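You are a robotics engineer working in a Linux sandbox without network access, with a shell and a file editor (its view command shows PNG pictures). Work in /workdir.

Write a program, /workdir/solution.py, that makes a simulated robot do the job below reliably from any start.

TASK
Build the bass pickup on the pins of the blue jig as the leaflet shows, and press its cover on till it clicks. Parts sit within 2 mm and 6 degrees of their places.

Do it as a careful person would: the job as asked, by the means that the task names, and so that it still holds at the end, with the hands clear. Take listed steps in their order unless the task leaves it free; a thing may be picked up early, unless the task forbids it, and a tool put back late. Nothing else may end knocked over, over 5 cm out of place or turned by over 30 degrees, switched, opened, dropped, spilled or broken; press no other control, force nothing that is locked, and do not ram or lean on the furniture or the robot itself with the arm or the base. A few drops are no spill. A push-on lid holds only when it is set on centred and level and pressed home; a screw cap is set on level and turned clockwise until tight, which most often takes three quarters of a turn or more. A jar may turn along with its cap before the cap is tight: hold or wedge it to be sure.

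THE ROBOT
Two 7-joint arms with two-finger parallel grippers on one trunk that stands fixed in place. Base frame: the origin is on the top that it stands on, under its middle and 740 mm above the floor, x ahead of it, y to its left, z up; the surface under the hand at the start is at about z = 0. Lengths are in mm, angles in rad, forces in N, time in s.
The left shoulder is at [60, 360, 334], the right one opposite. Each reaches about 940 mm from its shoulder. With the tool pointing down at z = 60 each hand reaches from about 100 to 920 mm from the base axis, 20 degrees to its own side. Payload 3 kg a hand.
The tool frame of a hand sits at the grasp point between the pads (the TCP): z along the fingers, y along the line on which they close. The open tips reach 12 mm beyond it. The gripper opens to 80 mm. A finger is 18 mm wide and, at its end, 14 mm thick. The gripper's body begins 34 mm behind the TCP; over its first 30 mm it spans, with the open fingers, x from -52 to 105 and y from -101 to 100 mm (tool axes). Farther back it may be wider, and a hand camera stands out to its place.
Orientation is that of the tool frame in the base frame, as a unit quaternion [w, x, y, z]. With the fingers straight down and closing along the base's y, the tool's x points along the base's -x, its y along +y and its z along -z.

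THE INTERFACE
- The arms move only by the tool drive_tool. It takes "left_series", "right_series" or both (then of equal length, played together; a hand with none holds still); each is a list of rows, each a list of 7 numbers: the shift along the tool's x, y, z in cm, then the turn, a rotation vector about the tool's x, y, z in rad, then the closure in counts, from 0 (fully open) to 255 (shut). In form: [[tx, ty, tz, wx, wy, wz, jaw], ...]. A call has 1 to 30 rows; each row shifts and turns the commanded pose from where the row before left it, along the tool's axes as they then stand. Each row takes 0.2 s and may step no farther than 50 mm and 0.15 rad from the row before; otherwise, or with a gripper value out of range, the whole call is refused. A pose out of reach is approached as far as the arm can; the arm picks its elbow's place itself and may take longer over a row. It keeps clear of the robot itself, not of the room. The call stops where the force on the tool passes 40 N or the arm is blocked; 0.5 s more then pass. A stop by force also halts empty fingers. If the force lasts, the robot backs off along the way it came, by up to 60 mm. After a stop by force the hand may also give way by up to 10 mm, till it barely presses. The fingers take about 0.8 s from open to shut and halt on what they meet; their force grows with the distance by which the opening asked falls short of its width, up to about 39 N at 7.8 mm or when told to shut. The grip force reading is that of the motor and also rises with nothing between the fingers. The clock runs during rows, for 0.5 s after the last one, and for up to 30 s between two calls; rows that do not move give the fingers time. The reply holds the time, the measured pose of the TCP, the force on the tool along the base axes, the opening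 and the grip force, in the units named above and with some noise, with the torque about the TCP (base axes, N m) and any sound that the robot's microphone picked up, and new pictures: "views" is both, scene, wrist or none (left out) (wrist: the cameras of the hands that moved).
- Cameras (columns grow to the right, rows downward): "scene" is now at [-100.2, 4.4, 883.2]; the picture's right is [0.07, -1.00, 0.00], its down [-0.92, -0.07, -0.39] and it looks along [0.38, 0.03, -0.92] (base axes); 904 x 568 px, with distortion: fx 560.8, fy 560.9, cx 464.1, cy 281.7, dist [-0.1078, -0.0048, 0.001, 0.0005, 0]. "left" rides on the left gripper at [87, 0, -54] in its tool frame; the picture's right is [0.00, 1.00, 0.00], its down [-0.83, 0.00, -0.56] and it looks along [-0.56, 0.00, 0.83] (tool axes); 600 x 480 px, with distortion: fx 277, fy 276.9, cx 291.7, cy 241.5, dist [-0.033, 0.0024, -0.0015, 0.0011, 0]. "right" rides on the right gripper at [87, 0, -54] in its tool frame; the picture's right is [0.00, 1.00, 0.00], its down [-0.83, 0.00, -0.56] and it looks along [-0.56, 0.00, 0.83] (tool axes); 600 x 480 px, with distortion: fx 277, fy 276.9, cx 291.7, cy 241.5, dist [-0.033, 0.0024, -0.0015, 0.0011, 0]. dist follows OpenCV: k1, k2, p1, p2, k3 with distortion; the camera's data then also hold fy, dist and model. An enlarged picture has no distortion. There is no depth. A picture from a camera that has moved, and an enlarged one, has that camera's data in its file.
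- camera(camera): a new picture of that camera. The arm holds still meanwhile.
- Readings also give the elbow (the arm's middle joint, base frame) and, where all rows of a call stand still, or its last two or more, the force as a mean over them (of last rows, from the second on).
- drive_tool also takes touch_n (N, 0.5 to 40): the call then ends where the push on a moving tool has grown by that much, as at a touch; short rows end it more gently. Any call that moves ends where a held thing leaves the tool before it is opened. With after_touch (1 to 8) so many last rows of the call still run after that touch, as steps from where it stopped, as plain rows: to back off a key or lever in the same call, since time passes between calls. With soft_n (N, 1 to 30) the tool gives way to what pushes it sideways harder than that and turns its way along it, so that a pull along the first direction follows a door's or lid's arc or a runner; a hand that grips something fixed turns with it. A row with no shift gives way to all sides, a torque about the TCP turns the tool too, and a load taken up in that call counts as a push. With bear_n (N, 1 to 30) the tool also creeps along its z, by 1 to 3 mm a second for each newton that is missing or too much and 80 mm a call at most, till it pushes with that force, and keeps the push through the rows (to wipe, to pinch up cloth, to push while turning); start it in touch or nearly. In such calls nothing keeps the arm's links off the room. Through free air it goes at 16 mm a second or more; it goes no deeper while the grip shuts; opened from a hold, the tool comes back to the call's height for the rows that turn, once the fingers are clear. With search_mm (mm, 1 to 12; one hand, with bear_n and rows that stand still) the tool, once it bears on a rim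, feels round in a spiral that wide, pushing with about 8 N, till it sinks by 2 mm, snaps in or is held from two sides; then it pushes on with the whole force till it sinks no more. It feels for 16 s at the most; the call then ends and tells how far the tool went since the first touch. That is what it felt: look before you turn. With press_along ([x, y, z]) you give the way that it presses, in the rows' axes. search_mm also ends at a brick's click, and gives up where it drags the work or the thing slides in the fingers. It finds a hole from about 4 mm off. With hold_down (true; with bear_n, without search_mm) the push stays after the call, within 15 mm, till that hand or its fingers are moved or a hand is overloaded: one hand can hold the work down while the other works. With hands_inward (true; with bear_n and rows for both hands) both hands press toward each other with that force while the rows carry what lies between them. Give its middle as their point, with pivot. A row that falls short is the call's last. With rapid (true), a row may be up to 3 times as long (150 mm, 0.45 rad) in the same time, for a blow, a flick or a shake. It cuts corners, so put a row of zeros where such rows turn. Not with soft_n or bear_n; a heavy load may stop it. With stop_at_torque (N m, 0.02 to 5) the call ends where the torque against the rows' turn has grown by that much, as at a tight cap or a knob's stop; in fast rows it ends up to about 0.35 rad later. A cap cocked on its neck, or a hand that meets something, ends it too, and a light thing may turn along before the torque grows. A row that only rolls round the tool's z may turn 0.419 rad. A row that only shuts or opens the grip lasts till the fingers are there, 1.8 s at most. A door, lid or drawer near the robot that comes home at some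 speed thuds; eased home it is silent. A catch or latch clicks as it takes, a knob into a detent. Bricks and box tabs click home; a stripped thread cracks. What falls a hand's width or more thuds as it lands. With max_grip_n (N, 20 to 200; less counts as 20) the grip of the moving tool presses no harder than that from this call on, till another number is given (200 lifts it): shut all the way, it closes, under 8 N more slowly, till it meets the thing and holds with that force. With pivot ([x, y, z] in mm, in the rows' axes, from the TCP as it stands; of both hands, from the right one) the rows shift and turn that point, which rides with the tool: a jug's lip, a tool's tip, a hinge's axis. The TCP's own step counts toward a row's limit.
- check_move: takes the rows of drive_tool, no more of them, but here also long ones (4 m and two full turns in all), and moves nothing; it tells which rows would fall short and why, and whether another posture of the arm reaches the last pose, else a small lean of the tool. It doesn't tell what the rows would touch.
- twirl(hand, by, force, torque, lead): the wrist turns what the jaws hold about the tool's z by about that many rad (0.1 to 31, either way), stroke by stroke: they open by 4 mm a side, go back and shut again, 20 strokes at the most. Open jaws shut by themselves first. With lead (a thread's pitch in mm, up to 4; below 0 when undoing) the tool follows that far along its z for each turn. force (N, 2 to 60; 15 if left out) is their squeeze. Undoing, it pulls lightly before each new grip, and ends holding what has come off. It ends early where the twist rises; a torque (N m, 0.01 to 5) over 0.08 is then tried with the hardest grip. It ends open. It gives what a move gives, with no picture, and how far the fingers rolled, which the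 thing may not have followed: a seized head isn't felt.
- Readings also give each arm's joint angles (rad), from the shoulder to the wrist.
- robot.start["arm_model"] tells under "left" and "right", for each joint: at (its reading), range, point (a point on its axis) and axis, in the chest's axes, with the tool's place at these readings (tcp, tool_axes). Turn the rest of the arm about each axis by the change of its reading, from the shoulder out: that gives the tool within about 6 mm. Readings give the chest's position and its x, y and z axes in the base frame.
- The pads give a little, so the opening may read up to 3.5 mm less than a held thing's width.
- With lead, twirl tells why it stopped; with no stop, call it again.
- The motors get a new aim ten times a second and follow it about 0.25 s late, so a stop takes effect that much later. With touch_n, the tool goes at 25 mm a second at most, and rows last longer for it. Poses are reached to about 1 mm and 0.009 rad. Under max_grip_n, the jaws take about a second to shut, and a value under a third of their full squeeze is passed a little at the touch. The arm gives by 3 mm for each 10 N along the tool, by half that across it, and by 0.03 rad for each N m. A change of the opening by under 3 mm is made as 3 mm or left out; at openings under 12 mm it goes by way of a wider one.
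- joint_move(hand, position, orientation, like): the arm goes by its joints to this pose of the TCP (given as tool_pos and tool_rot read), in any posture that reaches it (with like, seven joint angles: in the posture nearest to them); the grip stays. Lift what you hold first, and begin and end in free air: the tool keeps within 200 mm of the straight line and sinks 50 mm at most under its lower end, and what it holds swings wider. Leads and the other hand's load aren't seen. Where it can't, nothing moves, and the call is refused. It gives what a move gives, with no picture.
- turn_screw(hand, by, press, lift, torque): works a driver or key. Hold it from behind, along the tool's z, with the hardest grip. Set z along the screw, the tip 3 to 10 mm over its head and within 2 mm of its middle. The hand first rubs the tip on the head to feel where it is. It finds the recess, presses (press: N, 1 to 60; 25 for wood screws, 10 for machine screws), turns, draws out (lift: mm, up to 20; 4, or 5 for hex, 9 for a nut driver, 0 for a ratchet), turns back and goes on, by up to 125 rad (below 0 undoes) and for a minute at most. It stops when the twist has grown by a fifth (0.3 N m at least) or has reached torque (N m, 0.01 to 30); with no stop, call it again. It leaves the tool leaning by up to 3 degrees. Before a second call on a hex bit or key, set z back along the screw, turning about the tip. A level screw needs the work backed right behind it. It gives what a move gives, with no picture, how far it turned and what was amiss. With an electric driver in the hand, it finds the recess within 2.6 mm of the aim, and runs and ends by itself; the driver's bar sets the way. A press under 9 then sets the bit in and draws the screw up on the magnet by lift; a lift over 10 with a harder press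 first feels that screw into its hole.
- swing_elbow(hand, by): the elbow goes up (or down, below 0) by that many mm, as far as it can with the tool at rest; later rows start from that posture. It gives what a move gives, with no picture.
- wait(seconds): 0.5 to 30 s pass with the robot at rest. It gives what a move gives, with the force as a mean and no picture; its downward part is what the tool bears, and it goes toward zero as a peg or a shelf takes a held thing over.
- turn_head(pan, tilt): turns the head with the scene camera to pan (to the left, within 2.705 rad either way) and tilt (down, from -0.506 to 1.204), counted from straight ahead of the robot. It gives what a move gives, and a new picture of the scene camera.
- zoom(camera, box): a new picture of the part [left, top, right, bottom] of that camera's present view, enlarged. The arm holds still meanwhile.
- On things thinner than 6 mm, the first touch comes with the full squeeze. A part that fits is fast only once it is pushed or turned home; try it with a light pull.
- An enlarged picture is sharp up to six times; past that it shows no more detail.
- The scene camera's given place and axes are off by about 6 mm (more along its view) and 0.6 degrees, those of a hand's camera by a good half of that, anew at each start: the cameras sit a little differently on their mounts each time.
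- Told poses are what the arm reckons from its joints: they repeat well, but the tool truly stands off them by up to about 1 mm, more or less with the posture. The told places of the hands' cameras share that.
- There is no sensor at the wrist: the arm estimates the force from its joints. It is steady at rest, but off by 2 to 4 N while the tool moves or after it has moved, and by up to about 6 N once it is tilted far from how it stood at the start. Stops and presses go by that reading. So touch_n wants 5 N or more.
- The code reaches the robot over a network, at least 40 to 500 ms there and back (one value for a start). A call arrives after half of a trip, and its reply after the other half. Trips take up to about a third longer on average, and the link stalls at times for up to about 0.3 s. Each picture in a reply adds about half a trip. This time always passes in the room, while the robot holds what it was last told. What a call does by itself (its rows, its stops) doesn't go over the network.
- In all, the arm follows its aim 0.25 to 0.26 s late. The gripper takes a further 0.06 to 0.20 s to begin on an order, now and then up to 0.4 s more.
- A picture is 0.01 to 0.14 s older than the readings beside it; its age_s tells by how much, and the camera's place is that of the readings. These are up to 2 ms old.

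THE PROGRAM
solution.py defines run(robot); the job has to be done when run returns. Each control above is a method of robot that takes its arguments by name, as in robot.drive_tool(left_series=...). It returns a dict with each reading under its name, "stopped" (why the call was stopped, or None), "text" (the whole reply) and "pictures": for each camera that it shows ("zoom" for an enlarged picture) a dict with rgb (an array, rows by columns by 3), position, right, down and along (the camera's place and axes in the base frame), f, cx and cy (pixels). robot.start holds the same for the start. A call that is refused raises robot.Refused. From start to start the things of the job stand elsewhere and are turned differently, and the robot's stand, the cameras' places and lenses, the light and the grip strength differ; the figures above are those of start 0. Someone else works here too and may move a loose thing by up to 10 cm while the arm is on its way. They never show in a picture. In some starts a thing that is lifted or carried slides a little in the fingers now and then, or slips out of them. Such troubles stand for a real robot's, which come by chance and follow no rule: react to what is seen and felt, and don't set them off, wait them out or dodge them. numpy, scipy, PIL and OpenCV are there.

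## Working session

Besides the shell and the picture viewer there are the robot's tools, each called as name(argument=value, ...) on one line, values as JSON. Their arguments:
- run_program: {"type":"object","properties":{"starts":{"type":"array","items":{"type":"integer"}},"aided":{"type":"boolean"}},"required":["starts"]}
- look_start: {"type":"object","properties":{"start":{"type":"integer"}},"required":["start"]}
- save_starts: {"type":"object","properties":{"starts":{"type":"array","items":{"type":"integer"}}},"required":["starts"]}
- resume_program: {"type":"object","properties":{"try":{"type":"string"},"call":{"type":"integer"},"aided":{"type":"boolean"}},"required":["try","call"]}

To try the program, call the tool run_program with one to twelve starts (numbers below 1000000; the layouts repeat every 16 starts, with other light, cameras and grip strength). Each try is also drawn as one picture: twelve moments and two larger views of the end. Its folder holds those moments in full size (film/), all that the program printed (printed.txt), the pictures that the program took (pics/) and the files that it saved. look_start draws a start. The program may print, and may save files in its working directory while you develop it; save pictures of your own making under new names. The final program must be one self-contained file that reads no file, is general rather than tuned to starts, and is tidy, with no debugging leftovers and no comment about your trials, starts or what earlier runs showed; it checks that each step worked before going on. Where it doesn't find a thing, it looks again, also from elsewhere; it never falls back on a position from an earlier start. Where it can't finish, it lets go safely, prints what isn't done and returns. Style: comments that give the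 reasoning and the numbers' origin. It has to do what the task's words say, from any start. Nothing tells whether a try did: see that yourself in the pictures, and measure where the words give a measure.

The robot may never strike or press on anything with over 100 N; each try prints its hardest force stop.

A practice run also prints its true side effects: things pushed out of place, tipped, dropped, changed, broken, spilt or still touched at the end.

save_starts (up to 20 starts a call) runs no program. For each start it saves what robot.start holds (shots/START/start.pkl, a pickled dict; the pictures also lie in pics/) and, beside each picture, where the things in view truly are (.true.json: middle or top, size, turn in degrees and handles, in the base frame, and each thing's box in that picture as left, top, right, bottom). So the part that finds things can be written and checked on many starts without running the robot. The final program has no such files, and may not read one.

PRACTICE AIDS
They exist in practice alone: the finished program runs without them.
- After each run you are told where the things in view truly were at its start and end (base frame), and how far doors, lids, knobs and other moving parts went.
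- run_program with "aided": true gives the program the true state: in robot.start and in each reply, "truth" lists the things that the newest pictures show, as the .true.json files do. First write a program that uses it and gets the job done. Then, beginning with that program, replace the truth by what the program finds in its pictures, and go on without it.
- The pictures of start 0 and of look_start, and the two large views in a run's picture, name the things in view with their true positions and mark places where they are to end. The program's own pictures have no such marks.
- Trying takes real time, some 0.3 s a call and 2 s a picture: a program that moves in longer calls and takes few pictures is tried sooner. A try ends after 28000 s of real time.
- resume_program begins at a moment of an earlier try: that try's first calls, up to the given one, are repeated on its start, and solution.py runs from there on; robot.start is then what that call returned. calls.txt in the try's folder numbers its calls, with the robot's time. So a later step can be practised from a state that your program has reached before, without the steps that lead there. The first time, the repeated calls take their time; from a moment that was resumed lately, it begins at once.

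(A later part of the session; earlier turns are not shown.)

```bash
cd /workdir; cat dev/parts/10_base.py dev/parts/20_shapes.py dev/parts/30_sight.py
```

```text
import itertools
from collections import namedtuple

import cv2
import numpy as np
from scipy.optimize import linprog
from scipy.sparse.csgraph import dijkstra
from scipy.spatial.transform import Rotation

# ---------------------------------------------------------------- poses
# A pose is a 4 x 4 matrix in the base frame, lengths in mm.
DEG = np.pi / 180
SIDES = (-1, 1)
inverse = np.linalg.inv


def pose(xyz=(0, 0, 0), turn=(0, 0, 0)):
    """The pose with this place and this rotation vector."""
    out = np.eye(4)
    out[:3, :3] = Rotation.from_rotvec(turn).as_matrix()
    out[:3, 3] = xyz
    return out


def flat(x, y, yaw=0.0, z=0.0):
    """The pose of a thing that stands level."""
    return pose((x, y, z), (0, 0, yaw))


def apply(a, points):
    return np.asarray(points, float) @ a[:3, :3].T + a[:3, 3]


def between(a, b):
    """Shift and rotation vector from pose a to pose b, in a's axes."""
    step = inverse(a) @ b
    return np.r_[step[:3, 3], Rotation.from_matrix(step[:3, :3]).as_rotvec()]


def moved(a, step):
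    """The reverse of between()."""
    return a @ pose(step[:3], step[3:])


def shifted(a, x=0.0, y=0.0, z=0.0):
    """Pose a, shifted along the base's axes."""
    return pose((x, y, z)) @ a


def blend(a, b, share):
    return moved(a, between(a, b) * share)


def yaw_of(a):
    return np.arctan2(a[1, 0], a[0, 0])


def level(a):
    """Pose a without its tilt."""
    return flat(*a[:2, 3], yaw_of(a), a[2, 3])


def apart(a, b):
    """Distance of two poses in plan."""
    return np.hypot(*(a[:2, 3] - b[:2, 3]))


def unit(v):
    return v / np.maximum(np.linalg.norm(v, axis=-1, keepdims=True), 1e-9)


def wrap(angle, period=2 * np.pi):
    return (angle + period / 2) % period - period / 2


def spin(axis, angles):
    """A stack of rotation matrices about y (axis 1) or z (axis 2)."""
    i, j = (axis + 1) % 3, (axis + 2) % 3
    out = np.zeros(np.shape(angles) + (3, 3))
    out[..., axis, axis] = 1
    out[..., i, i] = out[..., j, j] = np.cos(angles)
    out[..., j, i] = np.sin(angles)
    out[..., i, j] = -np.sin(angles)
    return out


def hand_pose(xyz, yaw, lean=0.0):
    """The tool pointing down. At yaw 0 its camera is on the robot's side; a lean above 0
    lifts the camera, one below 0 lowers it."""
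    return pose(xyz, (0, 0, yaw)) @ pose(turn=(0, np.pi + lean, 0))


# ---------------------------------------------------------------- shapes
MIRRORS = np.array([(a, b, 1) for a in SIDES for b in SIDES], float)


class Shape:
    """A thing as a body (boxes) and as a camera sees it (points on its edges). Its x runs along
    it, and its origin is the middle of its underside.

    boxes are (x0, x1, y0, y1, z0, z1, radius of the corners in plan), rings are level circles
    (x, y, z, radius, and how many degrees the two faces there look up); both are mirrored in x and y.
    An edge point is a row: the middle of its fillet, its direction, the normals of the two faces
    that meet there, and the fillet's radius."""

    def __init__(self, name, size, boxes=None, rings=(), fillet=0.3, pitch=4.0):
        self.name, self.size = name, np.array(size, float)
        length, width, height = size
        if boxes is None:
            boxes = [(-length / 2, length / 2, -width / 2, width / 2, 0, height, fillet)]
        boxes = np.unique([[*np.sort(np.reshape(box[:6], (3, 2)).T * mirror, 0).ravel(), box[6]]
                           for box in boxes for mirror in MIRRORS], axis=0)
        self.boxes = boxes[:, :6].reshape(-1, 2, 3)
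        rows = [row for box, corner in zip(self.boxes, boxes[:, 6])
                for row in self.box_edges(box, corner, fillet, pitch)]
        for x, y, z, radius, *ups in {(a * r[0], b * r[1], *r[2:]) for r in rings for a, b, _ in MIRRORS}:
            for angle in np.arange(15, 360, 30 if radius < 3 else 20) * DEG:
                out = np.array([np.cos(angle), np.sin(angle), 0])
                faces = np.ravel([out * np.cos(up * DEG) + (0, 0, np.sin(up * DEG)) for up in ups])
                rows.append([*(radius * out + (x, y, z)), -out[1], out[0], 0, *faces, 0])
        self.edges = np.array(sorted(rows))

    def box_edges(self, box, corner, fillet, pitch):
        for along, ends in itertools.product(range(3), itertools.product((0, 1), (0, 1))):
            across = [axis for axis in range(3) if axis != along]
            faces = np.eye(3)[across] * np.take(SIDES, ends)[:, None]
            first, last = box[:, along] + np.array([1, -1]) * (1 + (corner if along < 2 else 0))
            if last < first or along == 2 and corner > fillet:
                continue
            count = int((last - first) / pitch) + 3
            for place in first + (last - first) * (np.arange(count) + 0.5) / count:
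                point = np.full(3, place)
                point[across] = box[ends, across]
                # An edge stands free where three of the four quarters round it are air.
                quarters = point + 0.1 * MIRRORS[:, :2] @ faces
                if ((quarters[:, None] > self.boxes[:, 0]) & (quarters[:, None] < self.boxes[:, 1])
                        ).all(2).any(1).sum() == 1:
                    yield [*(point - fillet * faces.sum(0)), *np.eye(3)[along], *faces.ravel(), fillet]

    def outline(self, eye):
        """The edge points that face an eye, and their directions. On a fillet the edge lies where
        the sight line grazes it; a wide fillet seen full on shows no edge."""
        middle, along, one, two, radius = np.split(self.edges, [3, 6, 9, 12], axis=1)
        a, b = (((eye - middle) * face).sum(1, keepdims=True) for face in (one, two))
        grazed = a * b < 0
        points = middle + radius * unit(np.where(grazed, one * abs(b) + two * abs(a), one + two))
        seen = (grazed | (a > 0) & (radius < 1))[:, 0]
        if len(self.boxes) > 1:
            seen &= ~hidden(points, eye, self.boxes, -0.25 - 0.45 * radius.max())
        return points[seen], along[seen]


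def hidden(points, eye, boxes, grown):
    """Whether the sight line from each point to the eye runs through one of the boxes."""
    ray = (eye - points)[:, None] + 1e-9
    thin = (boxes[:, 1] - boxes[:, 0]) / 2 - 0.2
    grown = np.maximum(grown, -thin)
    a, b = (boxes[:, 0] - grown - points[:, None]) / ray, (boxes[:, 1] + grown - points[:, None]) / ray
    enter, leave = np.minimum(a, b).max(2), np.maximum(a, b).min(2)
    return ((leave > np.maximum(enter, 0.01)) & (enter < 1)).any(1)


# All sizes were measured in enlarged pictures of the hand cameras.
PIN_X, POLE_XS, ROW_Y = 57.0, (-28.5, -9.5, 9.5, 28.5), 12.2
JIG = Shape("jig", (184, 80.4, 19.3), fillet=2.5, pitch=6,
            boxes=[(-70.3, 70.3, -40.2, 40.2, -0.5, 19.3, 2.5), (60, 92, -11.9, 11.9, -0.2, 4.1, 0),
                   (55.6, 58.4, -1.4, 1.4, 10, 27.3, 9)],
            rings=[(PIN_X, 0, 28.3, 1.1, 45, 90), (PIN_X, 0, 27.3, 2.0, 0, 45)])
PLATE = Shape("baseplate", (129, 57.2, 14.4), pitch=7, rings=[(PIN_X, 0, 1.9, 2.4, 90, 90)],
              boxes=[(-48.6, 48.6, -28.6, 28.6, 0, 1.9, 1.5), (40, 64.5, -9, 9, 0, 1.9, 3.5),   # floor, ears
                     (44.6, 46.2, -26.2, 26.2, 0, 14.4, 0), (34.1, 46.2, 24.7, 26.2, 0, 14.4, 0),  # walls
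                     (-45, 45, 24.7, 26.2, 0, 4.8, 0), (-45, 45, 7.2, 17.1, 0, 4.8, 0)])       # lips, strips
SPACER = Shape("spacer", (88, 6.8, 7.8), fillet=0.4, pitch=5)
MAGNET = Shape("magnet", (88, 13.2, 7.9), fillet=0.4, pitch=5)
COIL = Shape("coil", (88, 23.7, 13), fillet=0.2, rings=[(x, 0, 13, 5.06, 90, 90) for x in POLE_XS],
             boxes=[(-44, 44, -11.85, 11.85, 0, 1.2, 6), (-44, 44, -11.85, 11.85, 11.8, 13, 6),
                    (-41, 41, -10.5, 10.5, 0.5, 12.5, 99)])
COVER = Shape("cover", (97.2, 57.2, 24.1), fillet=1.2,
              rings=[(x, ROW_Y, 24.1, 5.6, 90, 90) for x in POLE_XS])
BLOCK = Shape("block", (136, 70, 14), fillet=1.0, pitch=6, rings=[(x, 18, 14, 5.2, 90, 90) for x in (17, 51)])
# A square bar whose fillets are half as wide as itself is a cylinder.
POLE = Shape("pole", (9.4, 9.4, 24), fillet=4.7, pitch=3,
             rings=[(0, 0, 24, 3.75, 45, 90), (0, 0, 23, 4.7, 0, 45),
                    (0, 0, 1, 4.7, 0, -45), (0, 0, 0, 3.75, -45, -90)])


class OpenFingers:
    """The sharp edges of the open fingers that their own camera sees, in the tool's axes."""
    size = np.array([18, 108, 15])
    lines = np.array([[(8.7, 49.45, -4.5), (8.7, 49.45, 6)], [(8.7, 54.4, -4), (8.7, 54.4, 6)],
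                      [(8, 48.5, -5.4), (-8, 48.5, -5.4)], [(-8.85, 42, -5.4), (-8.95, 47.4, -5.4)],
                      [(8.7, 43, 9.65), (8.7, 52, 9.75)], [(8.7, 50, -5.75), (8.7, 53.6, -5.75)]])

    def outline(self, _):
        a, b = np.vstack([self.lines, self.lines * (1, -1, 1)]).swapaxes(0, 1)
        return np.vstack(np.linspace(a, b, 10)), np.tile(unit(b - a), (10, 1))
# ---------------------------------------------------------------- measuring in pictures
def told_camera(picture):
    """The camera's pose as the robot tells it: x to the picture's right, y down, z ahead."""
    axes = np.transpose([picture["right"], picture["down"], picture["along"]])
    return pose(picture["position"], Rotation.from_matrix(axes).as_rotvec())


class View:
    """An enlarged picture (which has no distortion) and the camera that took it."""

    def __init__(self, picture, camera):
        self.pose, self.eye = camera, camera[:3, 3]
        self.f, self.centre = picture["f"], np.array([picture["cx"], picture["cy"]])
        self.rgb, self.maps = picture["rgb"], {}
        # The root evens out the grain, so that dark and bright edges count alike. A step in hue
        # counts double: unlike one in brightness, it cannot come from shading.
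        image = cv2.GaussianBlur(12 * np.sqrt(self.rgb.astype(np.float32) + 8), (0, 0), 0.8)
        self.image = 2 * image - image.mean(2, keepdims=True)

    def edge_maps(self, shrink):
        """How clear an edge each pixel of the shrunk picture is on, for each of eight directions."""
        if shrink not in self.maps:
            small = cv2.resize(self.image, None, fx=shrink, fy=shrink, interpolation=cv2.INTER_AREA)
            dx, dy = (cv2.Sobel(small, -1, *order) / 8 for order in ((1, 0), (0, 1)))
            across = np.array([np.linalg.norm(dx * np.cos(a) + dy * np.sin(a), axis=2)
                               for a in (np.arange(8) * np.pi / 8).astype(np.float32)])
            across = np.maximum(across - np.roll(across, 4, 0), 0)
            self.maps[shrink] = np.array([cv2.GaussianBlur(m / (m + 5), (0, 0), 0.8) for m in across])
        return self.maps[shrink]

    def pixels(self, points):
        local = (points - self.eye) @ self.pose[:3, :3]
        return (local[..., :2] / np.maximum(local[..., 2:], 1) * self.f + self.centre).astype(np.float32)

    def shows(self, points):
        uv = self.pixels(points)
        return ((uv > 4) & (uv < np.array(self.rgb.shape[1::-1]) - 5)).all(-1)

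    def scale(self, point):
        """Pixels to the mm there."""
        return self.f / max((point - self.eye) @ self.pose[:3, 2], 20)

    def sample(self, image, points):
        return cv2.remap(image, self.pixels(points), None, cv2.INTER_LINEAR, borderMode=cv2.BORDER_REPLICATE)

    def edges(self, shape, at, hiders):
        """The points of a shape's outline that this picture shows, and their directions, in the
        shape's axes. hiders are the (pose, boxes) of whatever else may be in the way."""
        points, along = shape.outline(apply(inverse(at), self.eye))
        world = apply(at, points)
        seen = self.shows(world)
        for place, boxes in hiders:
            seen &= ~hidden(apply(inverse(place), world), apply(inverse(place), self.eye), boxes, 0.2)
        return points[seen], along[seen]


def sweep(shape, guess, view, hiders, radius, turn):
    """The best of all poses on a 1 mm grid within radius (in plan) and turn of a guess, by how
    much edge of the right direction lies under the shape's outline."""
    shrink = min(1.0, 2 ** (np.round(2 * np.log2(2.5 / view.scale(guess[:3, 3]))) / 2))
    maps = view.edge_maps(shrink)
    steps = np.arange(-np.ceil(radius), radius + 0.5)
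    grid = np.array([(x, y, 0) for x in steps for y in steps if np.hypot(x, y) <= radius + 0.5])
    count = int(turn * shape.size.max() / 2)
    best = (-1, guess)
    for yaw in np.linspace(-turn, turn, 2 * count + 1) if count else [0]:
        at = shifted(guess, *-guess[:3, 3])
        at = shifted(flat(0, 0, yaw) @ at, *guess[:3, 3])
        points, along = view.edges(shape, at, hiders)
        if len(points) < 8:
            continue
        run = view.pixels(apply(at, points + along)) - view.pixels(apply(at, points))
        kind = np.round(np.arctan2(run[:, 0], -run[:, 1]) * 8 / np.pi).astype(int) % 8
        uv = ((view.pixels(apply(at, points) + grid[:, None]) + 0.5) * shrink).astype(int)
        uv = np.clip(uv, 0, np.array(maps.shape[:0:-1]) - 1)
        # Where the outline leaves a direction open, the guess stands.
        score = maps[kind, uv[..., 1], uv[..., 0]] @ shares(along) - 0.02 * np.linalg.norm(grid, axis=1) / radius
        if score.max() > best[0]:
            best = (score.max(), shifted(at, *grid[score.argmax()]))
    return best[1]


def shares(along):
    """Weights that add up to 1 and keep a bar's long edges from outvoting its ends."""
    weight = 1 / np.sqrt(((along @ along.T) ** 2).sum(1))
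    return weight / weight.sum()


def fit(shape, guess, doubt, views, hiders=(), reach=1.5):
    """Pull a shape's outline onto the nearest edges in the views, from up to reach mm away.

    doubt says how far the guess may be off: mm along and degrees about the shape's axes.
    Returns the pose and its support, the share of the outline that lies on an edge."""
    trust = 1 / (np.array(doubt) * (1, 1, 1, DEG, DEG, DEG)) ** 2
    at, support = guess, 0.0
    for span in np.r_[reach, np.geomspace(reach, 0.25, 6), 0.25]:
        normal, pull = np.diag(trust), -trust * between(guess, at)
        hits, directions = [], []
        for view in views:
            points, along = view.edges(shape, at, hiders)
            if not len(points):
                continue
            pixel = 1 / view.scale(apply(at, points.mean(0)))
            width = span + 0.5 * pixel
            across = unit(np.cross(along, points - apply(inverse(at), view.eye)))
            offset, weight = nearest_edge(view, at, points, along, across, width, pixel)
            hits.append(weight * (abs(offset) < 0.2 + pixel))
            directions.append(along)
            # 0.15 mm a point allows for shading, which shifts whole edges alike.
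            weight = weight / (1 + (2 * offset / width) ** 2) / np.hypot(0.15, 0.4 * pixel) ** 2
            slope = np.c_[across, np.cross(points, across)]
            normal = normal + slope.T @ (slope * weight[:, None])
            pull = pull + slope.T @ (weight * offset)
        if sum(map(len, hits)) < 8:
            return guess, 0.0
        at = moved(at, np.linalg.solve(normal, pull))
        support = np.concatenate(hits) @ shares(np.vstack(directions))
    return at, support


def best_fit(shape, guesses, *details):
    return max((fit(shape, guess, *details) for guess in guesses), key=lambda result: result[1])


def nearest_edge(view, at, points, along, across, width, pixel):
    """For each point, how far across its edge the picture's best step in colour lies (mm), and
    how clear that step is (0 to 1). Strong steps and near ones are preferred."""
    count = int(5 * width / pixel) + 5
    offsets = np.arange(-count, count + 1) * pixel / 2
    line = points[:, None] + across[:, None] * offsets[:, None]
    colour = np.mean([view.sample(view.image, apply(at, line + k * along[:, None]))
                      for k in np.linspace(-0.5, 0.5, 4)], axis=0)
    step = np.linalg.norm(colour[:, 4:] - colour[:, :-4], axis=2) / 2
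    before, here, after, offsets = step[:, :-2], step[:, 1:-1], step[:, 2:], offsets[3:-3]
    score = ((here >= before) & (here > after)) * here / (here + 8) * np.exp(-0.5 * (offsets / width) ** 2)
    best = np.arange(len(points)), score.argmax(1)
    a, b, c = before[best], here[best], after[best]
    offset = offsets[best[1]] + pixel / 4 * np.clip((a - c) / np.minimum(a - 2 * b + c, -1e-6), -1, 1)
    return offset, np.clip((b - 1.5) / 4, 0, 1) * (score[best] > 0.02)
```

```bash
cd /workdir; cat dev/parts/40_arm.py dev/parts/50_room.py dev/parts/55_survey.py
```

```text
# ---------------------------------------------------------------- the arms' geometry
# Link lengths are those of robot.start["arm_model"] with every joint at zero; the left arm is
# the mirror image of the right one.
UPPER_ARM, FOREARM, WRIST = np.array([82.5, 0, 316]), np.array([-82.5, 0, 384]), np.array([-88., 0, 207])
SHOULDERS = {"left": np.array([60., 360, 334]), "right": np.array([60., -360, 334])}


def beads(*runs):
    """Spheres [x, y, z, radius], strung along runs of (from, to, radius, count)."""
    return np.array([[*p, radius] for a, b, radius, count in runs for p in np.linspace(a, b, count)])


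# The links as spheres, each in the axes that follow joint 1, 2 ... 7, sized from pictures of the
# arm. The last set is the gripper about the TCP; its small beads stand for the corners that
# reach x = -52 and, at the camera, x = 105, both 44 mm behind the TCP.
LINKS = [beads(((0, -72, 0), (0, 0, -110), 57, 3)),
         beads(((0, 72, 0), (0, 0, 130), 57, 3), ((0, 0, 0), (0, 0, 0), 57, 1)),
         beads(((0, 0, 200), (82, 55, 316), 57, 3)),
         beads(((0, -55, 0), (-82, 0, 110), 57, 3), ((0, 0, 0), (0, 0, 0), 57, 1)),
         beads(((0, 0, -225), (0, 0, -185), 56, 2), ((0, 45, -140), (0, 82, 0), 47, 4)),
         beads(((0, 0, 0), (-45, 0, 0), 52, 2), ((-88, 0, -40), (-88, 0, 65), 46, 3)),
         beads(((0, -76, -62), (0, 76, -62), 28, 7), ((0, -72, -94), (0, 72, -94), 32, 6),
               ((-39, -12, -57), (-39, 12, -57), 16, 2), ((86, 0, -62), (86, 0, -62), 24, 1),
               ((55, 0, -80), (55, 0, -125), 28, 2))]
OPEN_TIPS = beads(((0, -58, 6), (0, 58, 6), 5, 2))
# What never moves: the head's mast with its foot and bracket, and the arms' bases.
MAST = beads(((0, 0, 22), (0, 0, 22), 57, 1), ((0, 0, 65), (0, 0, 65), 45, 1),
             ((58, -14, 97), (-90, -14, 97), 21, 7), ((58, 14, 97), (-90, 14, 97), 21, 7),
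             ((0, 0, 130), (-60, 0, 900), 30, 22))
BASES = np.vstack([beads(((x, y, 10), (x, y, 80), 72, 3), ((x, y, 120), (x, y, 230), 63, 4),
                         ((x - 40, y - 50, 15), (x - 40, y + 50, 15), 48, 2),
                         ((x - 50, y, 60), (x - 90, y, 50), 72, 2)) for x, y, _ in SHOULDERS.values()])
COLUMNS = np.array([(0, 0)] + [shoulder[:2] for shoulder in SHOULDERS.values()])
# check_move shows that the robot keeps 15 mm more off the bases, and 13 mm less off the slim mast,
# than off its other links. It then stops an arm somewhere between these gaps to the spheres.
KEEP_OFF = np.vstack([MAST - (0, 0, 0, 13), BASES + (0, 0, 0, 15)])
LEAST_GAP, SURE_GAP = 12.0, 30.0


def squeeze(gap):
    """The cost of coming so close to the robot itself."""
    return np.interp(gap, (LEAST_GAP, 20, 28, 45), (5, 2.5, 0.8, 0))


def gaps(a, b):
    """Least gap between the spheres of each set in a (sets, n, 4) and those of b."""
    b = np.broadcast_to(b, (len(a),) + b.shape[-2:])
    square = ((a[..., :3] ** 2).sum(-1)[:, :, None] + (b[..., :3] ** 2).sum(-1)[:, None]
              - 2 * a[..., :3] @ b[..., :3].transpose(0, 2, 1))
    return (np.sqrt(np.maximum(square, 0)) - a[..., 3, None] - b[:, None, :, 3]).min((1, 2))


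class Kinematics:
    """Where one arm's links are for given joint angles, and the reverse."""

    def __init__(self, side, start):
        self.shoulder = SHOULDERS[side]
        mirror = -1 if side == "left" else 1
        self.signs = np.array([mirror, 1] * 3 + [mirror])
        self.limits = np.array(start["arm_model"][side]["range"]).T
        self.links = [link * (1, mirror, 1, 1) for link in LINKS]

    def frames(self, joints):
        """Origin and axes after each joint, for a stack of postures."""
        angles = np.atleast_2d(joints) * self.signs
        axes = list(itertools.accumulate((spin(2 - i % 2, angles[:, i]) for i in range(7)), np.matmul))
        shoulder = np.tile(self.shoulder, (len(angles), 1))
        elbow = shoulder + axes[2] @ UPPER_ARM
        wrist = elbow + axes[3] @ FOREARM
        return [shoulder] * 3 + [elbow, wrist, wrist, wrist + axes[5] @ WRIST], axes

    def tool(self, joints):
        origins, axes = self.frames(joints)
        out = pose(origins[6][0])
        out[:3, :3] = axes[6][0]
        return out

    def spheres(self, joints, *on_hand):
        """For each link, its spheres in the base frame: (postures, n, 4)."""
        out = []
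        for origin, axes, link in zip(*self.frames(joints), self.links[:6] + [np.vstack([self.links[6], *on_hand])]):
            centres = origin[:, None] + link[:, :3] @ axes.transpose(0, 2, 1)
            out.append(np.dstack([centres, np.tile(link[:, 3], (len(origin), 1))]))
        return out

    def postures(self, tool, rolls=None):
        """All postures that reach a pose. Once the last joint is chosen, the rest follows in
        closed form, two ways at the wrist and two at the shoulder."""
        if rolls is None:
            outward = tool[:3, :3].T @ (tool[:3, 3] - self.shoulder - WRIST[2] * tool[:3, 2])
            normal = np.cross(outward, tool[2, :3])       # the roll that keeps the elbow upright
            rolls = np.arctan2(normal[0], normal[1]) + np.arange(0, 360, 5) * DEG
        else:
            rolls = rolls * self.signs[6]
        sixth = tool[:3, :3] @ spin(2, -rolls)
        back = self.shoulder - (tool[:3, 3] - sixth @ WRIST)
        a, b = np.linalg.norm(UPPER_ARM), np.linalg.norm(FOREARM)
        bend = ((back ** 2).sum(1) - a * a - b * b) / (2 * a * b)
        straight = np.arctan2(UPPER_ARM[0], UPPER_ARM[2]) - np.arctan2(FOREARM[0], FOREARM[2])
        q4 = straight + np.arccos(np.clip(bend, -1, 1))
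        u = -(spin(1, -q4) @ UPPER_ARM + FOREARM)
        v = np.einsum("nji,nj->ni", sixth, back)
        sine = -v[:, 1] / u[:, 0]
        good = (abs(bend) < 1) & (abs(sine) < 1)
        rolls, sixth, q4, u, v, sine = (x[good] for x in (rolls, sixth, q4, u, v, sine))
        found = []
        for q5 in (np.arcsin(sine), np.pi - np.arcsin(sine)):
            q6 = np.arctan2(u[:, 0] * np.cos(q5), u[:, 2]) - np.arctan2(v[:, 0], v[:, 2])
            third = sixth @ spin(1, -q6) @ spin(2, -q5) @ spin(1, -q4)
            for s in SIDES:
                found.append(np.c_[np.arctan2(s * third[:, 1, 2], s * third[:, 0, 2]),
                                   s * np.arccos(np.clip(third[:, 2, 2], -1, 1)),
                                   np.arctan2(s * third[:, 2, 1], -s * third[:, 2, 0]), q4, q5, q6, rolls])
        middle = self.limits.mean(0)
        joints = middle + wrap(np.vstack(found) * self.signs - middle)
        return joints[self.slack(joints) > 0.03]

    def slack(self, joints):
        """How far the nearest joint is from its end."""
        return np.minimum(joints - self.limits[0], self.limits[1] - joints).min(-1)

    def clearance(self, joints, other):
        """Least gap to the robot itself; other holds the spheres of the other arm."""
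        links = self.spheres(joints, OPEN_TIPS)
        return np.minimum.reduce([gaps(np.hstack(links[2:]), np.vstack([KEEP_OFF, other])),
                                  gaps(np.hstack(links[4:]), np.hstack(links[:2])),
                                  gaps(links[6], np.hstack(links[2:4] + [links[4][:, :4]]))])


# ---------------------------------------------------------------- what the hands must keep off
LEVEL = np.eye(4)


def lying(shape):
    """The pose of a part that has fallen on its side, from the spot under its middle."""
    _, width, height = shape.size
    if shape is POLE:
        return pose((-height / 2, 0, width / 2), (0, 90 * DEG, 0))
    return pose((0, height / 2, width / 2), (90 * DEG, 0, 0))


class Thing:
    """A thing in the room."""

    def __init__(self, shape, at):
        self.shape, self.at = shape, at
        self.support = 0.0                # how well its outline matched when it was last measured
        self.exact = False                # a hand's camera has measured it from close by
        self.fitted = False               # it is the jig, or sits at its place on it
        self.perched = False              # it lies on other things, at any height and tilt

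    @property
    def middle(self):
        return apply(self.at, (0, 0, self.shape.size[2] / 2))

    @property
    def upright(self):
        return self.at[2, 2] > 0.7

    @property
    def ground(self):
        """The pose under its middle, in the plane that it rests on."""
        return self.at @ inverse(self.rest)

    @property
    def rest(self):
        """How it stands or lies on that ground."""
        return LEVEL if self.upright else lying(self.shape)

    def corners(self, at=None):
        box = self.shape.size * (MIRRORS / (2, 2, 1))
        return apply(self.at if at is None else at, np.vstack([box, box * (1, 1, 0)]))

    def overlaps(self, other):
        """Whether its middle lies on the other's ground; two cameras may differ by 10 mm on that."""
        gap = Solids([(other.at, other.shape.boxes, 0)]).ball_gaps(np.array([[[*self.middle[:2], 1, 0]]]))[0]
        return gap < (8 if other.shape is self.shape is POLE else 1.5)

    def measure(self, view, hiders, radius, turn):
        """Look for it within radius and turn, resting as before. Whether it was found."""
        if self.shape is POLE:
            turn *= 0 if self.upright else 4
        plumb = abs(self.at[2, :3]) > 0.7
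        # A long part's height shows in its apparent length; a pole's does not.
        height, tilt, reach = (self.shape.size.max() / 30, 4, 2.0) if self.perched else (0.5, 0.15, 1.0)
        doubt = np.r_[np.where(plumb, height, 3), np.where(plumb, turn / DEG + 0.01, tilt)]
        guess = sweep(self.shape, self.at, view, hiders, radius, turn)
        at, self.support = fit(self.shape, guess, doubt, [view], hiders, reach)
        # A pole's flanks mirror the table, so less of its outline shows.
        found = self.support > (0.35 if self.shape is POLE else 0.55)
        if found:
            self.at = at
        return found


class Solids:
    """A set of boxes, given as (pose, boxes in its axes, mm to grow them by in plan)."""

    def __init__(self, bodies):
        self.axes = np.array([at[:3, :3] for at, boxes, _ in bodies for _ in boxes])
        self.middles = np.vstack([apply(at, boxes.mean(1)) for at, boxes, _ in bodies])
        self.halves = np.vstack([(boxes[:, 1] - boxes[:, 0]) / 2 + grown * (1 - at[2, :3] ** 2)
                                 for at, boxes, grown in bodies])

    def ball_gaps(self, balls):
        """Least gap to each set of spheres (sets, n, 4)."""
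        local = (balls[..., :3] @ self.axes.transpose(1, 0, 2).reshape(3, -1)).reshape(*balls.shape[:2], -1, 3)
        beyond = abs(local - np.einsum("mi,mij->mj", self.middles, self.axes)) - self.halves
        return (outside(beyond).min(2) - balls[..., 3]).min(1)

    def box_gaps(self, poses, boxes):
        """Least gap to the boxes for each of their poses. It is taken along the axes of either
        box, which may understate the gap but never overstates it."""
        poses = np.reshape(poses, (-1, 4, 4))
        halves = (boxes[:, 1] - boxes[:, 0]) / 2
        turn = poses[:, None, :3, :3].swapaxes(2, 3) @ self.axes
        offset = (self.middles - poses[:, None, :3, 3]) @ poses[:, :3, :3]
        offset = offset[:, :, None] - boxes.mean(1)
        mine = abs(offset) - halves - self.halves[:, None] @ abs(turn).swapaxes(2, 3)
        theirs = abs(offset @ turn) - self.halves[:, None] - halves @ abs(turn)
        return np.maximum(outside(mine), outside(theirs)).min((1, 2))

    def settled(self, spot, length, width):
        """Where a rectangle comes to rest that falls on a level pose: on that plane over all the
        boxes under it which is lowest at its middle."""
        feet = np.array([(x, y, 0) for x in np.linspace(-0.48, 0.48, 15) * length
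                         for y in np.linspace(-0.45, 0.45, 3) * width])
        heights = np.arange(-0.5, 50)
        probes = [(x, y, z, 0) for x, y, _ in apply(spot, feet) for z in heights]
        inside = self.ball_gaps(np.array(probes)[:, None]).reshape(len(feet), -1) < 0
        tops = (inside * (heights + 0.5)).max(1)
        # Nothing stays on a slope of more than 0.8; a narrow thing rolls level instead.
        slopes = [(-0.8, 0.8), (-0.8, 0.8) if width > 10 else (0, 0), (0, None)]
        a, b, z = linprog((0, 0, 1), -(feet + (0, 0, 1)), -tops, bounds=slopes).x
        return spot @ pose((0, 0, z), (np.arctan(b), -np.arctan(a), 0))


def ways_to_rest(seen, eye, others):
    """The things that a fallen part may truly be, if an eye takes it for this one: on its foot or
    its side, and on the table or, farther up the sight line, wherever it would settle on others."""
    shape, middle = seen.shape, seen.middle
    solids = Solids([layer(0)] + [(t.at, t.shape.boxes, 0) for t in others])
    for rest in (LEVEL, lying(shape)) if shape in (COIL, MAGNET) else [seen.rest]:
        length, width, height = np.ptp(seen.corners(rest), axis=0)
        for lift in range(0, 48, 4):
            x, y, _ = middle + (eye - middle) * (lift + height / 2 - middle[2]) / (eye[2] - middle[2])
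            spot = flat(x, y, yaw_of(seen.ground))
            ground = solids.settled(spot, length, width) if lift else spot
            thing = Thing(shape, ground @ rest)
            thing.perched = lift > 0
            if abs(ground[2, 3] - lift) < 3 and (lift or not any(map(thing.overlaps, others))):
                yield thing


def outside(beyond):
    """Signed distance from a box, given how far a point lies beyond its faces along each axis."""
    return np.sqrt((np.maximum(beyond, 0) ** 2).sum(-1)) + np.minimum(beyond.max(-1), 0)


def finger_boxes(inner, outer=None):
    """The room that both fingers take between two openings, in the tool's axes. A finger is 18
    by 14 at its end and thickens from 5 mm behind the TCP."""
    a, b = inner / 2, (inner if outer is None else outer) / 2
    boxes = np.array([[(-9, a, -5), (9, b + 14.5, TIP)], [(-9.5, a + 4, -14), (9.5, b + 19, -5)],
                      [(-10, a + 4, -24), (10, b + 23, -14)], [(-11, a, -36), (11, b + 28, -24)]])
    return np.vstack([boxes, np.sort(boxes * (1, -1, 1), axis=1)])


TIP = 12.0


def layer(top):
    """A solid that fills everything below this height."""
    return LEVEL, np.array([[(-2000, -2000, -500), (2000, 2000, top)]]), 0


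class Room:
    """The things on the table, and the fixtures round them as (pose, boxes, mm they may be off)."""

    def __init__(self):
        self.things, self.fixtures = [], []
        self.fallen = set()               # the shapes of parts that fell out of a hand

    def lose(self, thing):
        self.things = [t for t in self.things if t is not thing]
        self.fallen.add(thing.shape)

    def loose(self, *shapes):
        return [t for t in self.things if t.shape in shapes and not t.fitted]

    def solids(self, *but, floor=-2.5):
        """The table is taken 2.5 mm low: unlike the things on it, its place is sure."""
        return Solids([layer(floor)] + self.fixtures + [(t.at, t.shape.boxes, 0) for t in self.things if t not in but])

    def hiders(self, *but):
        return [(t.at, t.shape.boxes) for t in self.things if t not in but]
# ---------------------------------------------------------------- finding things on the table
CELL = 1.5
# Tones are (mean, spread) of red cast, brightness and blue cast, as logs against the table's
# green. They were measured on each thing's top, and hold under any light and camera.
WOOD, DARK = ((0.38, 0.44, -0.2), (0.08, 0.35, 0.1)), ((0.22, -0.55, 0.16), (0.08, 0.45, 0.08))
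STEEL = ((0.23, 0.45, 0.1), (0.07, 0.4, 0.07))
# How a thing may rest on the table: its pose there, its top (length, width, height), its tone.
LOOKS = {JIG: [(LEVEL, (140, 80, 19), ((-0.1, -0.3, 0.65), (0.25, 0.6, 0.22)))],
         BLOCK: [(LEVEL, BLOCK.size, WOOD)],
         COVER: [(LEVEL, COVER.size, ((0.27, 0.65, -0.01), (0.08, 0.35, 0.12)))],
         PLATE: [(LEVEL, (97, 57, 5), ((0.38, 0.45, -0.35), (0.2, 0.7, 0.6)))],
         COIL: [(LEVEL, COIL.size, DARK)], MAGNET: [(LEVEL, MAGNET.size, DARK)],
         SPACER: [(LEVEL, SPACER.size, WOOD)],
         POLE: [(LEVEL, (7, 7, 24), STEEL), (lying(POLE), (22, 7, 8), STEEL)]}


def blobs(mask, size):
    """The parts of a mask that a square of this many mm fits into, with the corners it misses."""
    square, step = (np.ones((int(mm / CELL) | 1,) * 2, np.uint8) for mm in (size, size / 7))
    mask = cv2.medianBlur(np.uint8(mask), 5)
    return cv2.dilate(cv2.morphologyEx(mask, cv2.MORPH_OPEN, square), step) & mask > 0


class Map:
    """A part of the table from above, made from enlarged views of one camera. Each point is drawn
    where its sight line meets the table. spheres and hiders are the robot's parts in the way."""

    def __init__(self, views, low, high, centre, spheres, hiders=()):
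        self.views, self.eye, self.low, self.hiders = views, views[0].eye, np.array(low), list(hiders)
        self.places = np.dstack(np.meshgrid(*map(np.arange, low, high, (CELL, CELL)), 0, indexing="ij"))
        self.tones = np.zeros(self.places.shape, np.float32)
        self.seen = np.zeros(self.places.shape[:2], bool)
        for view in views:
            shown = view.shows(self.places)
            tones = np.log(view.sample(view.rgb, self.places) + np.float32(1))
            tones[..., ::2] -= tones[..., 1:2]
            green = shown & (tones[..., ::2].max(2) < -0.05)
            if green.sum() > 500:
                tones -= np.median(tones[green], axis=0)
                green &= abs(tones[..., ::2]).max(2) < 0.06
                weight, light = (cv2.blur(np.float32(a), (81, 81)) for a in (green, green * tones[..., 1]))
                tones[..., 1] -= light / (weight + 0.01)
                self.tones[shown & ~self.seen] = tones[shown & ~self.seen]
                self.seen |= shown
        self.bare = self.seen & (abs(self.tones[..., ::2]).max(2) < 0.11)
        rays, robot = np.float32(unit(self.places - self.eye)), np.zeros_like(self.seen)
        for *ball, radius in spheres - (*self.eye, -15):
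            if np.linalg.norm(ball) > radius + 30:
                robot |= rays @ np.float32(ball) > np.sqrt(np.dot(ball, ball) - radius ** 2)
        # The spheres are fatter than the robot: small things beside it stay in sight.
        self.seen &= ~(robot & blobs(~self.bare, 27))
        # No loose thing is 130 mm across: what is, is a leaflet, a wall or the floor.
        self.big = blobs(~self.bare, 130) & self.seen
        self.open = self.seen & ~self.big & ~np.maximum.accumulate(self.big & (self.places[..., 0] > 400))
        self.open &= (self.places[..., 0] < 620) & (np.linalg.norm(self.places[..., :2] - centre, axis=2) < 520)

    def cells(self, points):
        """Where the map shows these points."""
        spots = self.eye + (points - self.eye) * self.eye[2] / (self.eye[2] - points[..., 2:])
        return np.int32(np.clip((spots[..., :2] - self.low) / CELL, 0, np.array(self.bare.shape) - 1))

    def is_bare(self, thing):
        """Whether bare table shows where the thing's top would."""
        return self.bare[tuple(self.cells(np.r_[thing.middle[:2], thing.corners()[:, 2].max()]))]

    def spots(self):
        """Places with 10 mm of bare table round them, on a 24 mm grid, well out from the mast."""
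        roomy = (cv2.erode(np.uint8(self.bare), np.ones((15, 15))) > 0) & (self.places[..., 0] > 150)
        return self.places[::16, ::16, :2][roomy[::16, ::16]]

    def candidates(self, top, tone, masks=()):
        """(score, pose) wherever a rectangle of that tone stands out from what is round it, but
        for where the things in masks show."""
        like = np.exp(-(((self.tones - np.float32(tone[0])) / np.float32(tone[1])) ** 2).sum(2) ** 2 / 6) * self.open
        for thing in masks:
            cv2.fillConvexPoly(like, cv2.convexHull(self.cells(thing.corners())[:, ::-1].copy()), 0)
        scale = self.eye[2] / (self.eye[2] - top[2])
        half = np.array(top[:2]) / 2 * scale
        reach = int((np.hypot(*half) + 10) / CELL)
        grid = np.dstack(np.mgrid[-reach:reach + 1, -reach:reach + 1]) * CELL
        yaws, kernels = np.arange(0, np.pi, max(4 / half[0], 5 * DEG) if top[0] > top[1] else np.pi), []
        for yaw in yaws:
            beyond = abs(grid @ spin(2, yaw)[:2, :2]) - half
            rim = (beyond.max(2) > 3) & (beyond.max(2) < 8)
            inside, ends, sides = beyond.max(2) < 0, rim & (beyond[..., 1] < 0), rim & (beyond[..., 0] < 0)
            kernels.append(inside / inside.sum() - 0.5 * (ends / ends.sum() + sides / sides.sum()))
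        patches = cv2.dilate(np.uint8(like > 0.3), np.ones((13, 13)))
        for column, row, columns, rows, _ in cv2.connectedComponentsWithStats(patches)[2][1:]:
            part = np.s_[row:row + rows, column:column + columns]
            if like[part].sum() > 0.15 * inside.sum():
                scores = np.array([cv2.filter2D(like[part], -1, k, borderType=cv2.BORDER_CONSTANT) for k in kernels])
                best = scores.max(0)
                while best.max() > 0.15:
                    i, j = map(int, np.unravel_index(best.argmax(), best.shape))
                    spot = self.eye + (self.places[part][i, j] - self.eye) / scale
                    yield best[i, j], flat(*spot[:2], yaws[scores[:, i, j].argmax()])
                    cv2.circle(best, (j, i), int((half.mean() + 5) / CELL), 0, -1)

    def merit(self, thing, score, hiders):
        """How well a proposed thing's outline and its tone's score bear it out; above 0 will do."""
        view = max(self.views, key=lambda v: v.shows(thing.corners()).mean() * v.f ** 0.1)
        found = thing.measure(view, hiders, 2 + thing.shape.size.max() / 12, 6 * DEG)
        # A lying pole is little more than a gleam.
        return found * (thing.support + 0.5 * score) - (0.72 if thing.shape is POLE and not thing.upright else 0.9)

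    def find(self, counts, known):
        """Up to so many things of each shape, besides the known ones. Tones propose them, and
        their outlines have to bear that out."""
        found = []

        def free(thing):
            return not any(thing.overlaps(other) for other in known + found)

        for shape, count in counts.items():
            hiders, hits = self.hiders + [(t.at, t.shape.boxes) for t in known + found], []
            for rest, top, tone in LOOKS[shape] if count > 0 else ():
                tried = []
                for score, spot in sorted(self.candidates(top, tone), key=lambda c: -c[0]):
                    thing = Thing(shape, spot @ rest)
                    if len(tried) < count + 3 and sum(m > 0.15 for m, _ in tried) < count and free(thing):
                        tried.append((self.merit(thing, score, hiders), thing))
                hits += tried
            for merit, thing in sorted(hits, key=lambda hit: -hit[0]):
                if count and merit > 0 and free(thing):
                    found.append(thing)
                    count -= 1
        return found

    def find_fallen(self, shape, known):
        """A part that came to rest on its side or on other things, or None."""
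        hiders, best = self.hiders + [(t.at, t.shape.boxes) for t in known], (0, None)
        for rest, top, tone in LOOKS[shape]:
            alike = [t for t in known if LOOKS[t.shape][0][2] is tone]
            for score, spot in sorted(self.candidates(top, tone, alike), key=lambda c: -c[0])[:4]:
                for thing in ways_to_rest(Thing(shape, spot @ rest), self.eye, known):
                    best = max(best, (self.merit(thing, score, hiders), thing), key=lambda b: b[0])
        return best[1]

    def fixtures(self):
        """The leaflets, which lean back by 20 degrees, as slabs that rise from the far end of the
        bare table, and the wall at the table's right end."""
        x, y = self.places[:, 0, 0], self.places[0, :, 1]
        ends = self.big & np.roll(~self.big & self.seen, 3, 0) & (x[:, None] > 350)
        fronts = np.where(ends.any(0), x[ends.argmax(0)], np.inf)
        out = []
        for first in range(0, len(y) - 30, 30):
            front = np.sort(fronts[first:first + 30])[4]
            if np.isfinite(front):
                slab = np.array([[(0, -5, 0), (150, 30 * CELL + 5, 285)]])
                out.append((pose((front, y[first], 0), (0, 20 * DEG, 0)), slab, 3))
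        ends = self.big & np.roll(self.bare, -3, 1) & (y < -450)
        if ends.any(1).sum() > 30:
            wall = np.median(y[ends.argmax(1)][ends.any(1)])
            out.append((np.eye(4), np.array([[(-600, wall - 200, 0), (1000, wall, 1200)]]), 5))
        return out
```

```bash
cd /workdir; cat dev/parts/60_motion.py
```

```text
# ---------------------------------------------------------------- moving an arm
class Setback(Exception):
    """A step did not work out; the job goes on from what a new look shows."""


# Where the robot says a hand camera rides, in the tool's axes.
CAMERA = pose((86.65, 0, -53.65), (0, 0, 90 * DEG)) @ pose(turn=(-34.2 * DEG, 0, 0))
# Folded up over its own side of the table, an arm hides little and is out of the other's way.
PARKED = np.array([0, -0.5, 0, 2.3, 0, 1.34, 0])
HOVER = 40.0
# The most that each joint turns in one joint_move (rad), so that it keeps to the checked route.
STRIDES = np.array([0.8, 0.8, 0.8, 0.8, 1.2, 1.2, 2.5])
RANDOM = np.random.default_rng(0)


class Arm:
    """One arm with its hand, its camera, and what it holds."""

    def __init__(self, robot, side, room, readings):
        self.robot, self.side, self.room, self.readings = robot, side, room, readings
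        self.model = Kinematics(side, robot.start)
        self.other = None
        self.aim = self.tool              # the commanded pose, from which the next row counts
        self.opening = 80.0               # as commanded
        self.mount = np.eye(4)            # from the told camera to the true one
        self.clicked = False              # a click was heard since the last thing was taken up
        self.held = self.hold = None      # a thing, and its pose in the tool's axes
        self.span = self.rest = None      # the opening on it, and how it stood on its ground

    def read(self, name):
        return np.array(self.readings[f"{self.side}_{name}"], float)

    @property
    def tool(self):
        return pose(self.read("tool_pos"), Rotation.from_quat(np.roll(self.read("tool_rot"), -1)).as_rotvec())

    @property
    def joints(self):
        return self.read("joint angles")

    @property
    def width(self):
        return float(self.read("gripper_width"))

    @property
    def parked(self):
        return abs(self.joints - PARKED).max() < 0.05

    def note(self, reply):
        self.readings.update(reply)
        self.clicked |= any(line.startswith("heard") and ("snap" in line or "click" in line)
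                            for line in reply["text"].splitlines())
        thing = self.held
        if thing:
            thing.at = self.tool @ self.hold
            if self.width < self.span - 2.5 or "left the tool" in (reply["stopped"] or ""):
                self.held, self.aim = None, self.tool
                self.room.lose(thing)
                raise Setback(f"the {thing.shape.name} slipped out of the fingers")
        return reply

    def take_up(self, thing):
        self.held, self.hold, self.clicked = thing, inverse(self.tool) @ thing.at, False
        self.span, self.rest = self.width, thing.rest

    def let_go(self, play):
        """Open by so much more than the part's width; the pads have given by about 1 mm."""
        self.held = None
        self.set_opening(self.span + 1 + play)

    # ---- straight moves
    def rows(self, legs):
        """Rows through legs of (pose, mm a row); a row turns by 0.01 rad for each of those mm."""
        rows, at, jaw = [], self.aim, round(255 * (1 - self.opening / 80))
        for goal, pace in legs:
            shift, turn = goal[:3, 3] - at[:3, 3], between(at, goal)[3:]
            count = int(max(np.linalg.norm(shift), 100 * np.linalg.norm(turn)) / pace - 0.01) + 1
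            for i in range(count):
                local = shift @ (at @ pose(turn=turn * i / count))[:3, :3]
                rows.append([*(local / count / 10).tolist(), *(turn / count).tolist(), jaw])
            at = goal
        return rows

    def drive(self, *legs, **options):
        """Move along the legs. The reply's "stopped" tells whether something ended it early."""
        rows, path = self.rows(legs), [self.aim] + [goal for goal, _ in legs]
        for first in range(0, len(rows), 30):
            reply = self.note(self.robot.drive_tool(**{self.side + "_series": rows[first:first + 30]}, **options))
            if reply["stopped"]:
                break
        # After a touch the next row counts from the path, as far along as the tool got; after
        # any other stop or a press, from where the tool is.
        self.aim, tool = path[-1], self.tool
        if "row's line" in (reply["stopped"] or ""):
            line = [blend(a, b, share) for a, b in zip(path, path[1:]) for share in np.linspace(0, 1, 200)]
            self.aim = min(line, key=lambda at: np.linalg.norm(at[:3, 3] - tool[:3, 3]))
        elif reply["stopped"] or "bear_n" in options:
            self.aim = tool
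        # The robot may report a slip only in the call after the one in which the fingers showed it.
        return self.drive(*legs, **options) if "left the tool" in (reply["stopped"] or "") else reply

    def rise(self):
        """Straight up by HOVER, gently at first."""
        if self.drive((shifted(self.aim, z=6), 3), (shifted(self.aim, z=HOVER), 12))["stopped"]:
            raise Setback("the hand is caught")

    def ask(self, *poses):
        """What the robot says to straight moves through these poses."""
        return self.robot.check_move(**{self.side + "_series": self.rows([(at, np.inf) for at in poses])})["text"]

    def can_drive(self, *poses):
        return "fall short" not in self.ask(*poses)

    def may_reach(self, posture, tool):
        """Whether the robot will let the arm go to a posture, and down to a pose under it."""
        return self.self_gaps(posture, PARKED)[0] > SURE_GAP or not any(
            "no clear posture" in self.ask(at) for at in (self.model.tool(posture), tool))

    def set_opening(self, opening):
        self.opening = float(np.clip(opening, 0, 80))
        if abs(self.opening - self.width) > 1:
            # The second row allows for a gripper that begins late.
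            self.drive((self.aim, 1), (self.aim, 1))

    # ---- postures and paths
    def self_gaps(self, joints, other_joints):
        return self.model.clearance(joints, np.hstack(self.other.model.spheres(other_joints))[0])

    def tool_boxes(self):
        boxes = finger_boxes(self.width)
        if self.held:
            corners = self.held.corners(self.hold)
            boxes = np.vstack([boxes, [[corners.min(0), corners.max(0)]]])
        return boxes

    def room_gaps(self, joints, solids):
        return solids.ball_gaps(np.hstack(self.model.spheres(joints)[1:]))

    def strain(self, joints):
        """How awkward postures are: the robot steers its rows toward an upright elbow, and cannot
        follow them well near the end of a joint; it refuses a wrist rolled over and bent back."""
        return (abs(joints[:, 2]) + 0.6 * abs(joints[:, 4]) + 0.15 * abs(joints[:, 0])
                + 4 * (abs(joints[:, 4]) > 1.4) * (joints[:, 5] < 0.05)
                + 6 * np.maximum(0.3 - self.model.slack(joints), 0))

    def best_postures(self, poses, solids):
        """Clear postures for a series of nearby poses, each next to the one before, and their
        cost; None if there are none."""
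        chain = cost = None
        for at in poses:
            joints = self.model.postures(at)
            if len(joints):
                own = self.self_gaps(joints, PARKED)
                joints, own = joints[own > LEAST_GAP], own[own > LEAST_GAP]
            if len(joints):
                room = self.room_gaps(joints, solids)
                extra = self.strain(joints) + squeeze(own) + 0.1 * np.maximum(12 - room, 0)
                joints, extra = joints[room > 3], extra[room > 3]
            if not len(joints):
                return None
            if chain is None:
                chain, cost = joints[:, None], extra
                continue
            change = abs(joints[:, None] - chain[:, -1]).max(2)
            total = cost + np.where(change < 0.6, change, np.inf)
            chain, cost = np.concatenate([chain[total.argmin(1)], joints[:, None]], 1), total.min(1) + extra
        return (chain[cost.argmin()], cost.min() / len(poses)) if np.isfinite(cost.min()) else None

    def margins(self, joints, solids):
        """By how much each posture is clearer than a passing arm needs to be: (postures, 3)."""
        origins, axes = self.model.frames(joints)
        tools = np.tile(np.eye(4), (len(joints), 1, 1))
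        tools[:, :3, :3], tools[:, :3, 3] = axes[6], origins[6]
        return np.c_[self.self_gaps(joints, self.other.joints) - SURE_GAP,
                     self.room_gaps(joints, solids) - 20,
                     solids.box_gaps(tools, self.tool_boxes()) - 15]

    def route(self, goal, refused):
        """A short chain of postures to the goal whose straight joint moves are clear: a lazy
        search through the two ends lifted, and more and more postures drawn round them."""
        # Kept 15 mm over a floor at 15, the hand also clears parts that were moved unseen.
        solids, start = self.room.solids(self.held, floor=15), self.joints
        nodes = [start, goal]
        for end, lift in itertools.product((start, goal), (35, 100)):
            near = self.model.postures(shifted(self.model.tool(end), z=lift))
            if len(near):
                nodes.append(near[abs(near - end).max(1).argmin()])
        # An end may be closer to things than a passing arm should be; no closer, then, near it.
        allowed = np.minimum(self.margins(np.array([start, goal]), solids), 0) - 1
        known = {}

        def clear(a, b):
            if not any(abs(np.r_[a, b] - move).max() < 0.1 for move in refused):
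                line = np.linspace(a, b, int(abs(b - a).max() / 0.04) + 2)
                near = np.clip(2 - 3 * abs(line[:, None] - np.array([start, goal])).max(2), 0, 1)
                return (self.margins(line, solids) > (near[..., None] * allowed).min(1)).all()

        for spread in (0, 0.2, 0.4, 0.6, 0.9):
            if spread:
                drawn = RANDOM.dirichlet((0.6, 0.6, 0.6), 60) @ [start, goal, PARKED]
                drawn = np.clip(drawn + spread * RANDOM.normal(size=drawn.shape), *(self.model.limits.T + (0.1, -0.1)).T)
                nodes += list(drawn[(self.margins(drawn, solids) > 0).all(1)][:25])
            lengths = 0.3 + np.linalg.norm((np.array(nodes)[:, None] - nodes) * (2, 2, 1.5, 2, 1, 1, 0.5), axis=2)
            for _ in range(150):
                for (i, j), good in known.items():
                    lengths[i, j] *= bool(good)
                before = dijkstra(lengths, indices=0, return_predecessors=True)[1]
                if before[1] < 0:
                    break
                path = [1]
                while path[0]:
                    path.insert(0, before[path[0]])
                for i, j in zip(path, path[1:]):
                    if (i, j) not in known:
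                        known[i, j] = clear(nodes[i], nodes[j])
                    if not known[i, j]:
                        break
                else:
                    return [nodes[i] for i in path[1:]]
        raise Setback("no clear way for the arm")

    def travel(self, goal):
        """Go to a posture by the joints. joint_move knows nothing of the room and picks its own
        way, so it gets short pieces of a checked route."""
        refused = []
        while abs(goal - self.joints).max() > 0.03:
            if len(refused) == 7:
                raise Setback("the robot finds no way there")
            for node in self.route(goal, refused):
                start = self.joints
                pieces = np.linspace(start, node, int((abs(node - start) / STRIDES).max()) + 2)[1:]
                if not all(map(self.stride, pieces)):
                    refused.append(np.r_[start, node])
                    break
            else:
                # joint_move answers while the arm is still up to 1.5 mm from rest.
                self.note(self.robot.wait(seconds=0.5))
                return

    def stride(self, joints):
        """Go one piece of a route, if the robot will. Right beside the robot joint_move may
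        refuse what rows along the same line can do."""
        goal = self.model.tool(joints)
        try:
            reply = self.note(self.robot.joint_move(
                hand=self.side, position=goal[:3, 3].tolist(), like=joints.tolist(),
                orientation=np.roll(Rotation.from_matrix(goal[:3, :3]).as_quat(), 1).tolist()))
            self.aim = self.tool if reply["stopped"] else goal
        except self.robot.Refused:
            line = [self.model.tool(step) for step in np.linspace(self.joints, joints, 7)[1:]]
            if not self.can_drive(*line):
                return False
            reply = self.drive(*[(at, 12) for at in line])
        if reply["stopped"]:
            raise Setback(f"the arm was stopped on its way: {reply['stopped']}")
        return True

    # ---- the hand's camera
    def look(self, points, border=8.0):
        """An enlarged view of these points and border mm round them."""
        camera = self.tool @ CAMERA @ self.mount
        local = apply(inverse(camera), points)
        local[:, 2] = np.maximum(local[:, 2], 10)
        lens = self.robot.start["pictures"][self.side]
        size = np.array(lens["rgb"].shape[1::-1])
        uv, pad = local[:, :2] / local[:, 2:] * lens["f"] + (lens["cx"], lens["cy"]), border * lens["f"] / local[:, 2:]
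        low, high = (uv - pad).min(0), (uv + pad).max(0)
        # Past six times a picture gains nothing.
        span = size * np.clip(((high - low) / size).max(), 1 / 6, 1)
        corner = np.clip((low + high - span) / 2, 0, size - span)
        picture = self.robot.zoom(camera=self.side, box=[*corner.tolist(), *(corner + span).tolist()])["pictures"]["zoom"]
        # The picture's axes are told more finely than the tool's; its place is taken from the
        # tool's, so that both share one error.
        camera = told_camera(picture)
        camera[:3, 3] = self.read("tool_pos") + camera[:3, :3] @ CAMERA[:3, :3].T @ CAMERA[:3, 3]
        view = View(picture, camera @ self.mount)
        view.tool = camera @ inverse(CAMERA)
        return view
```

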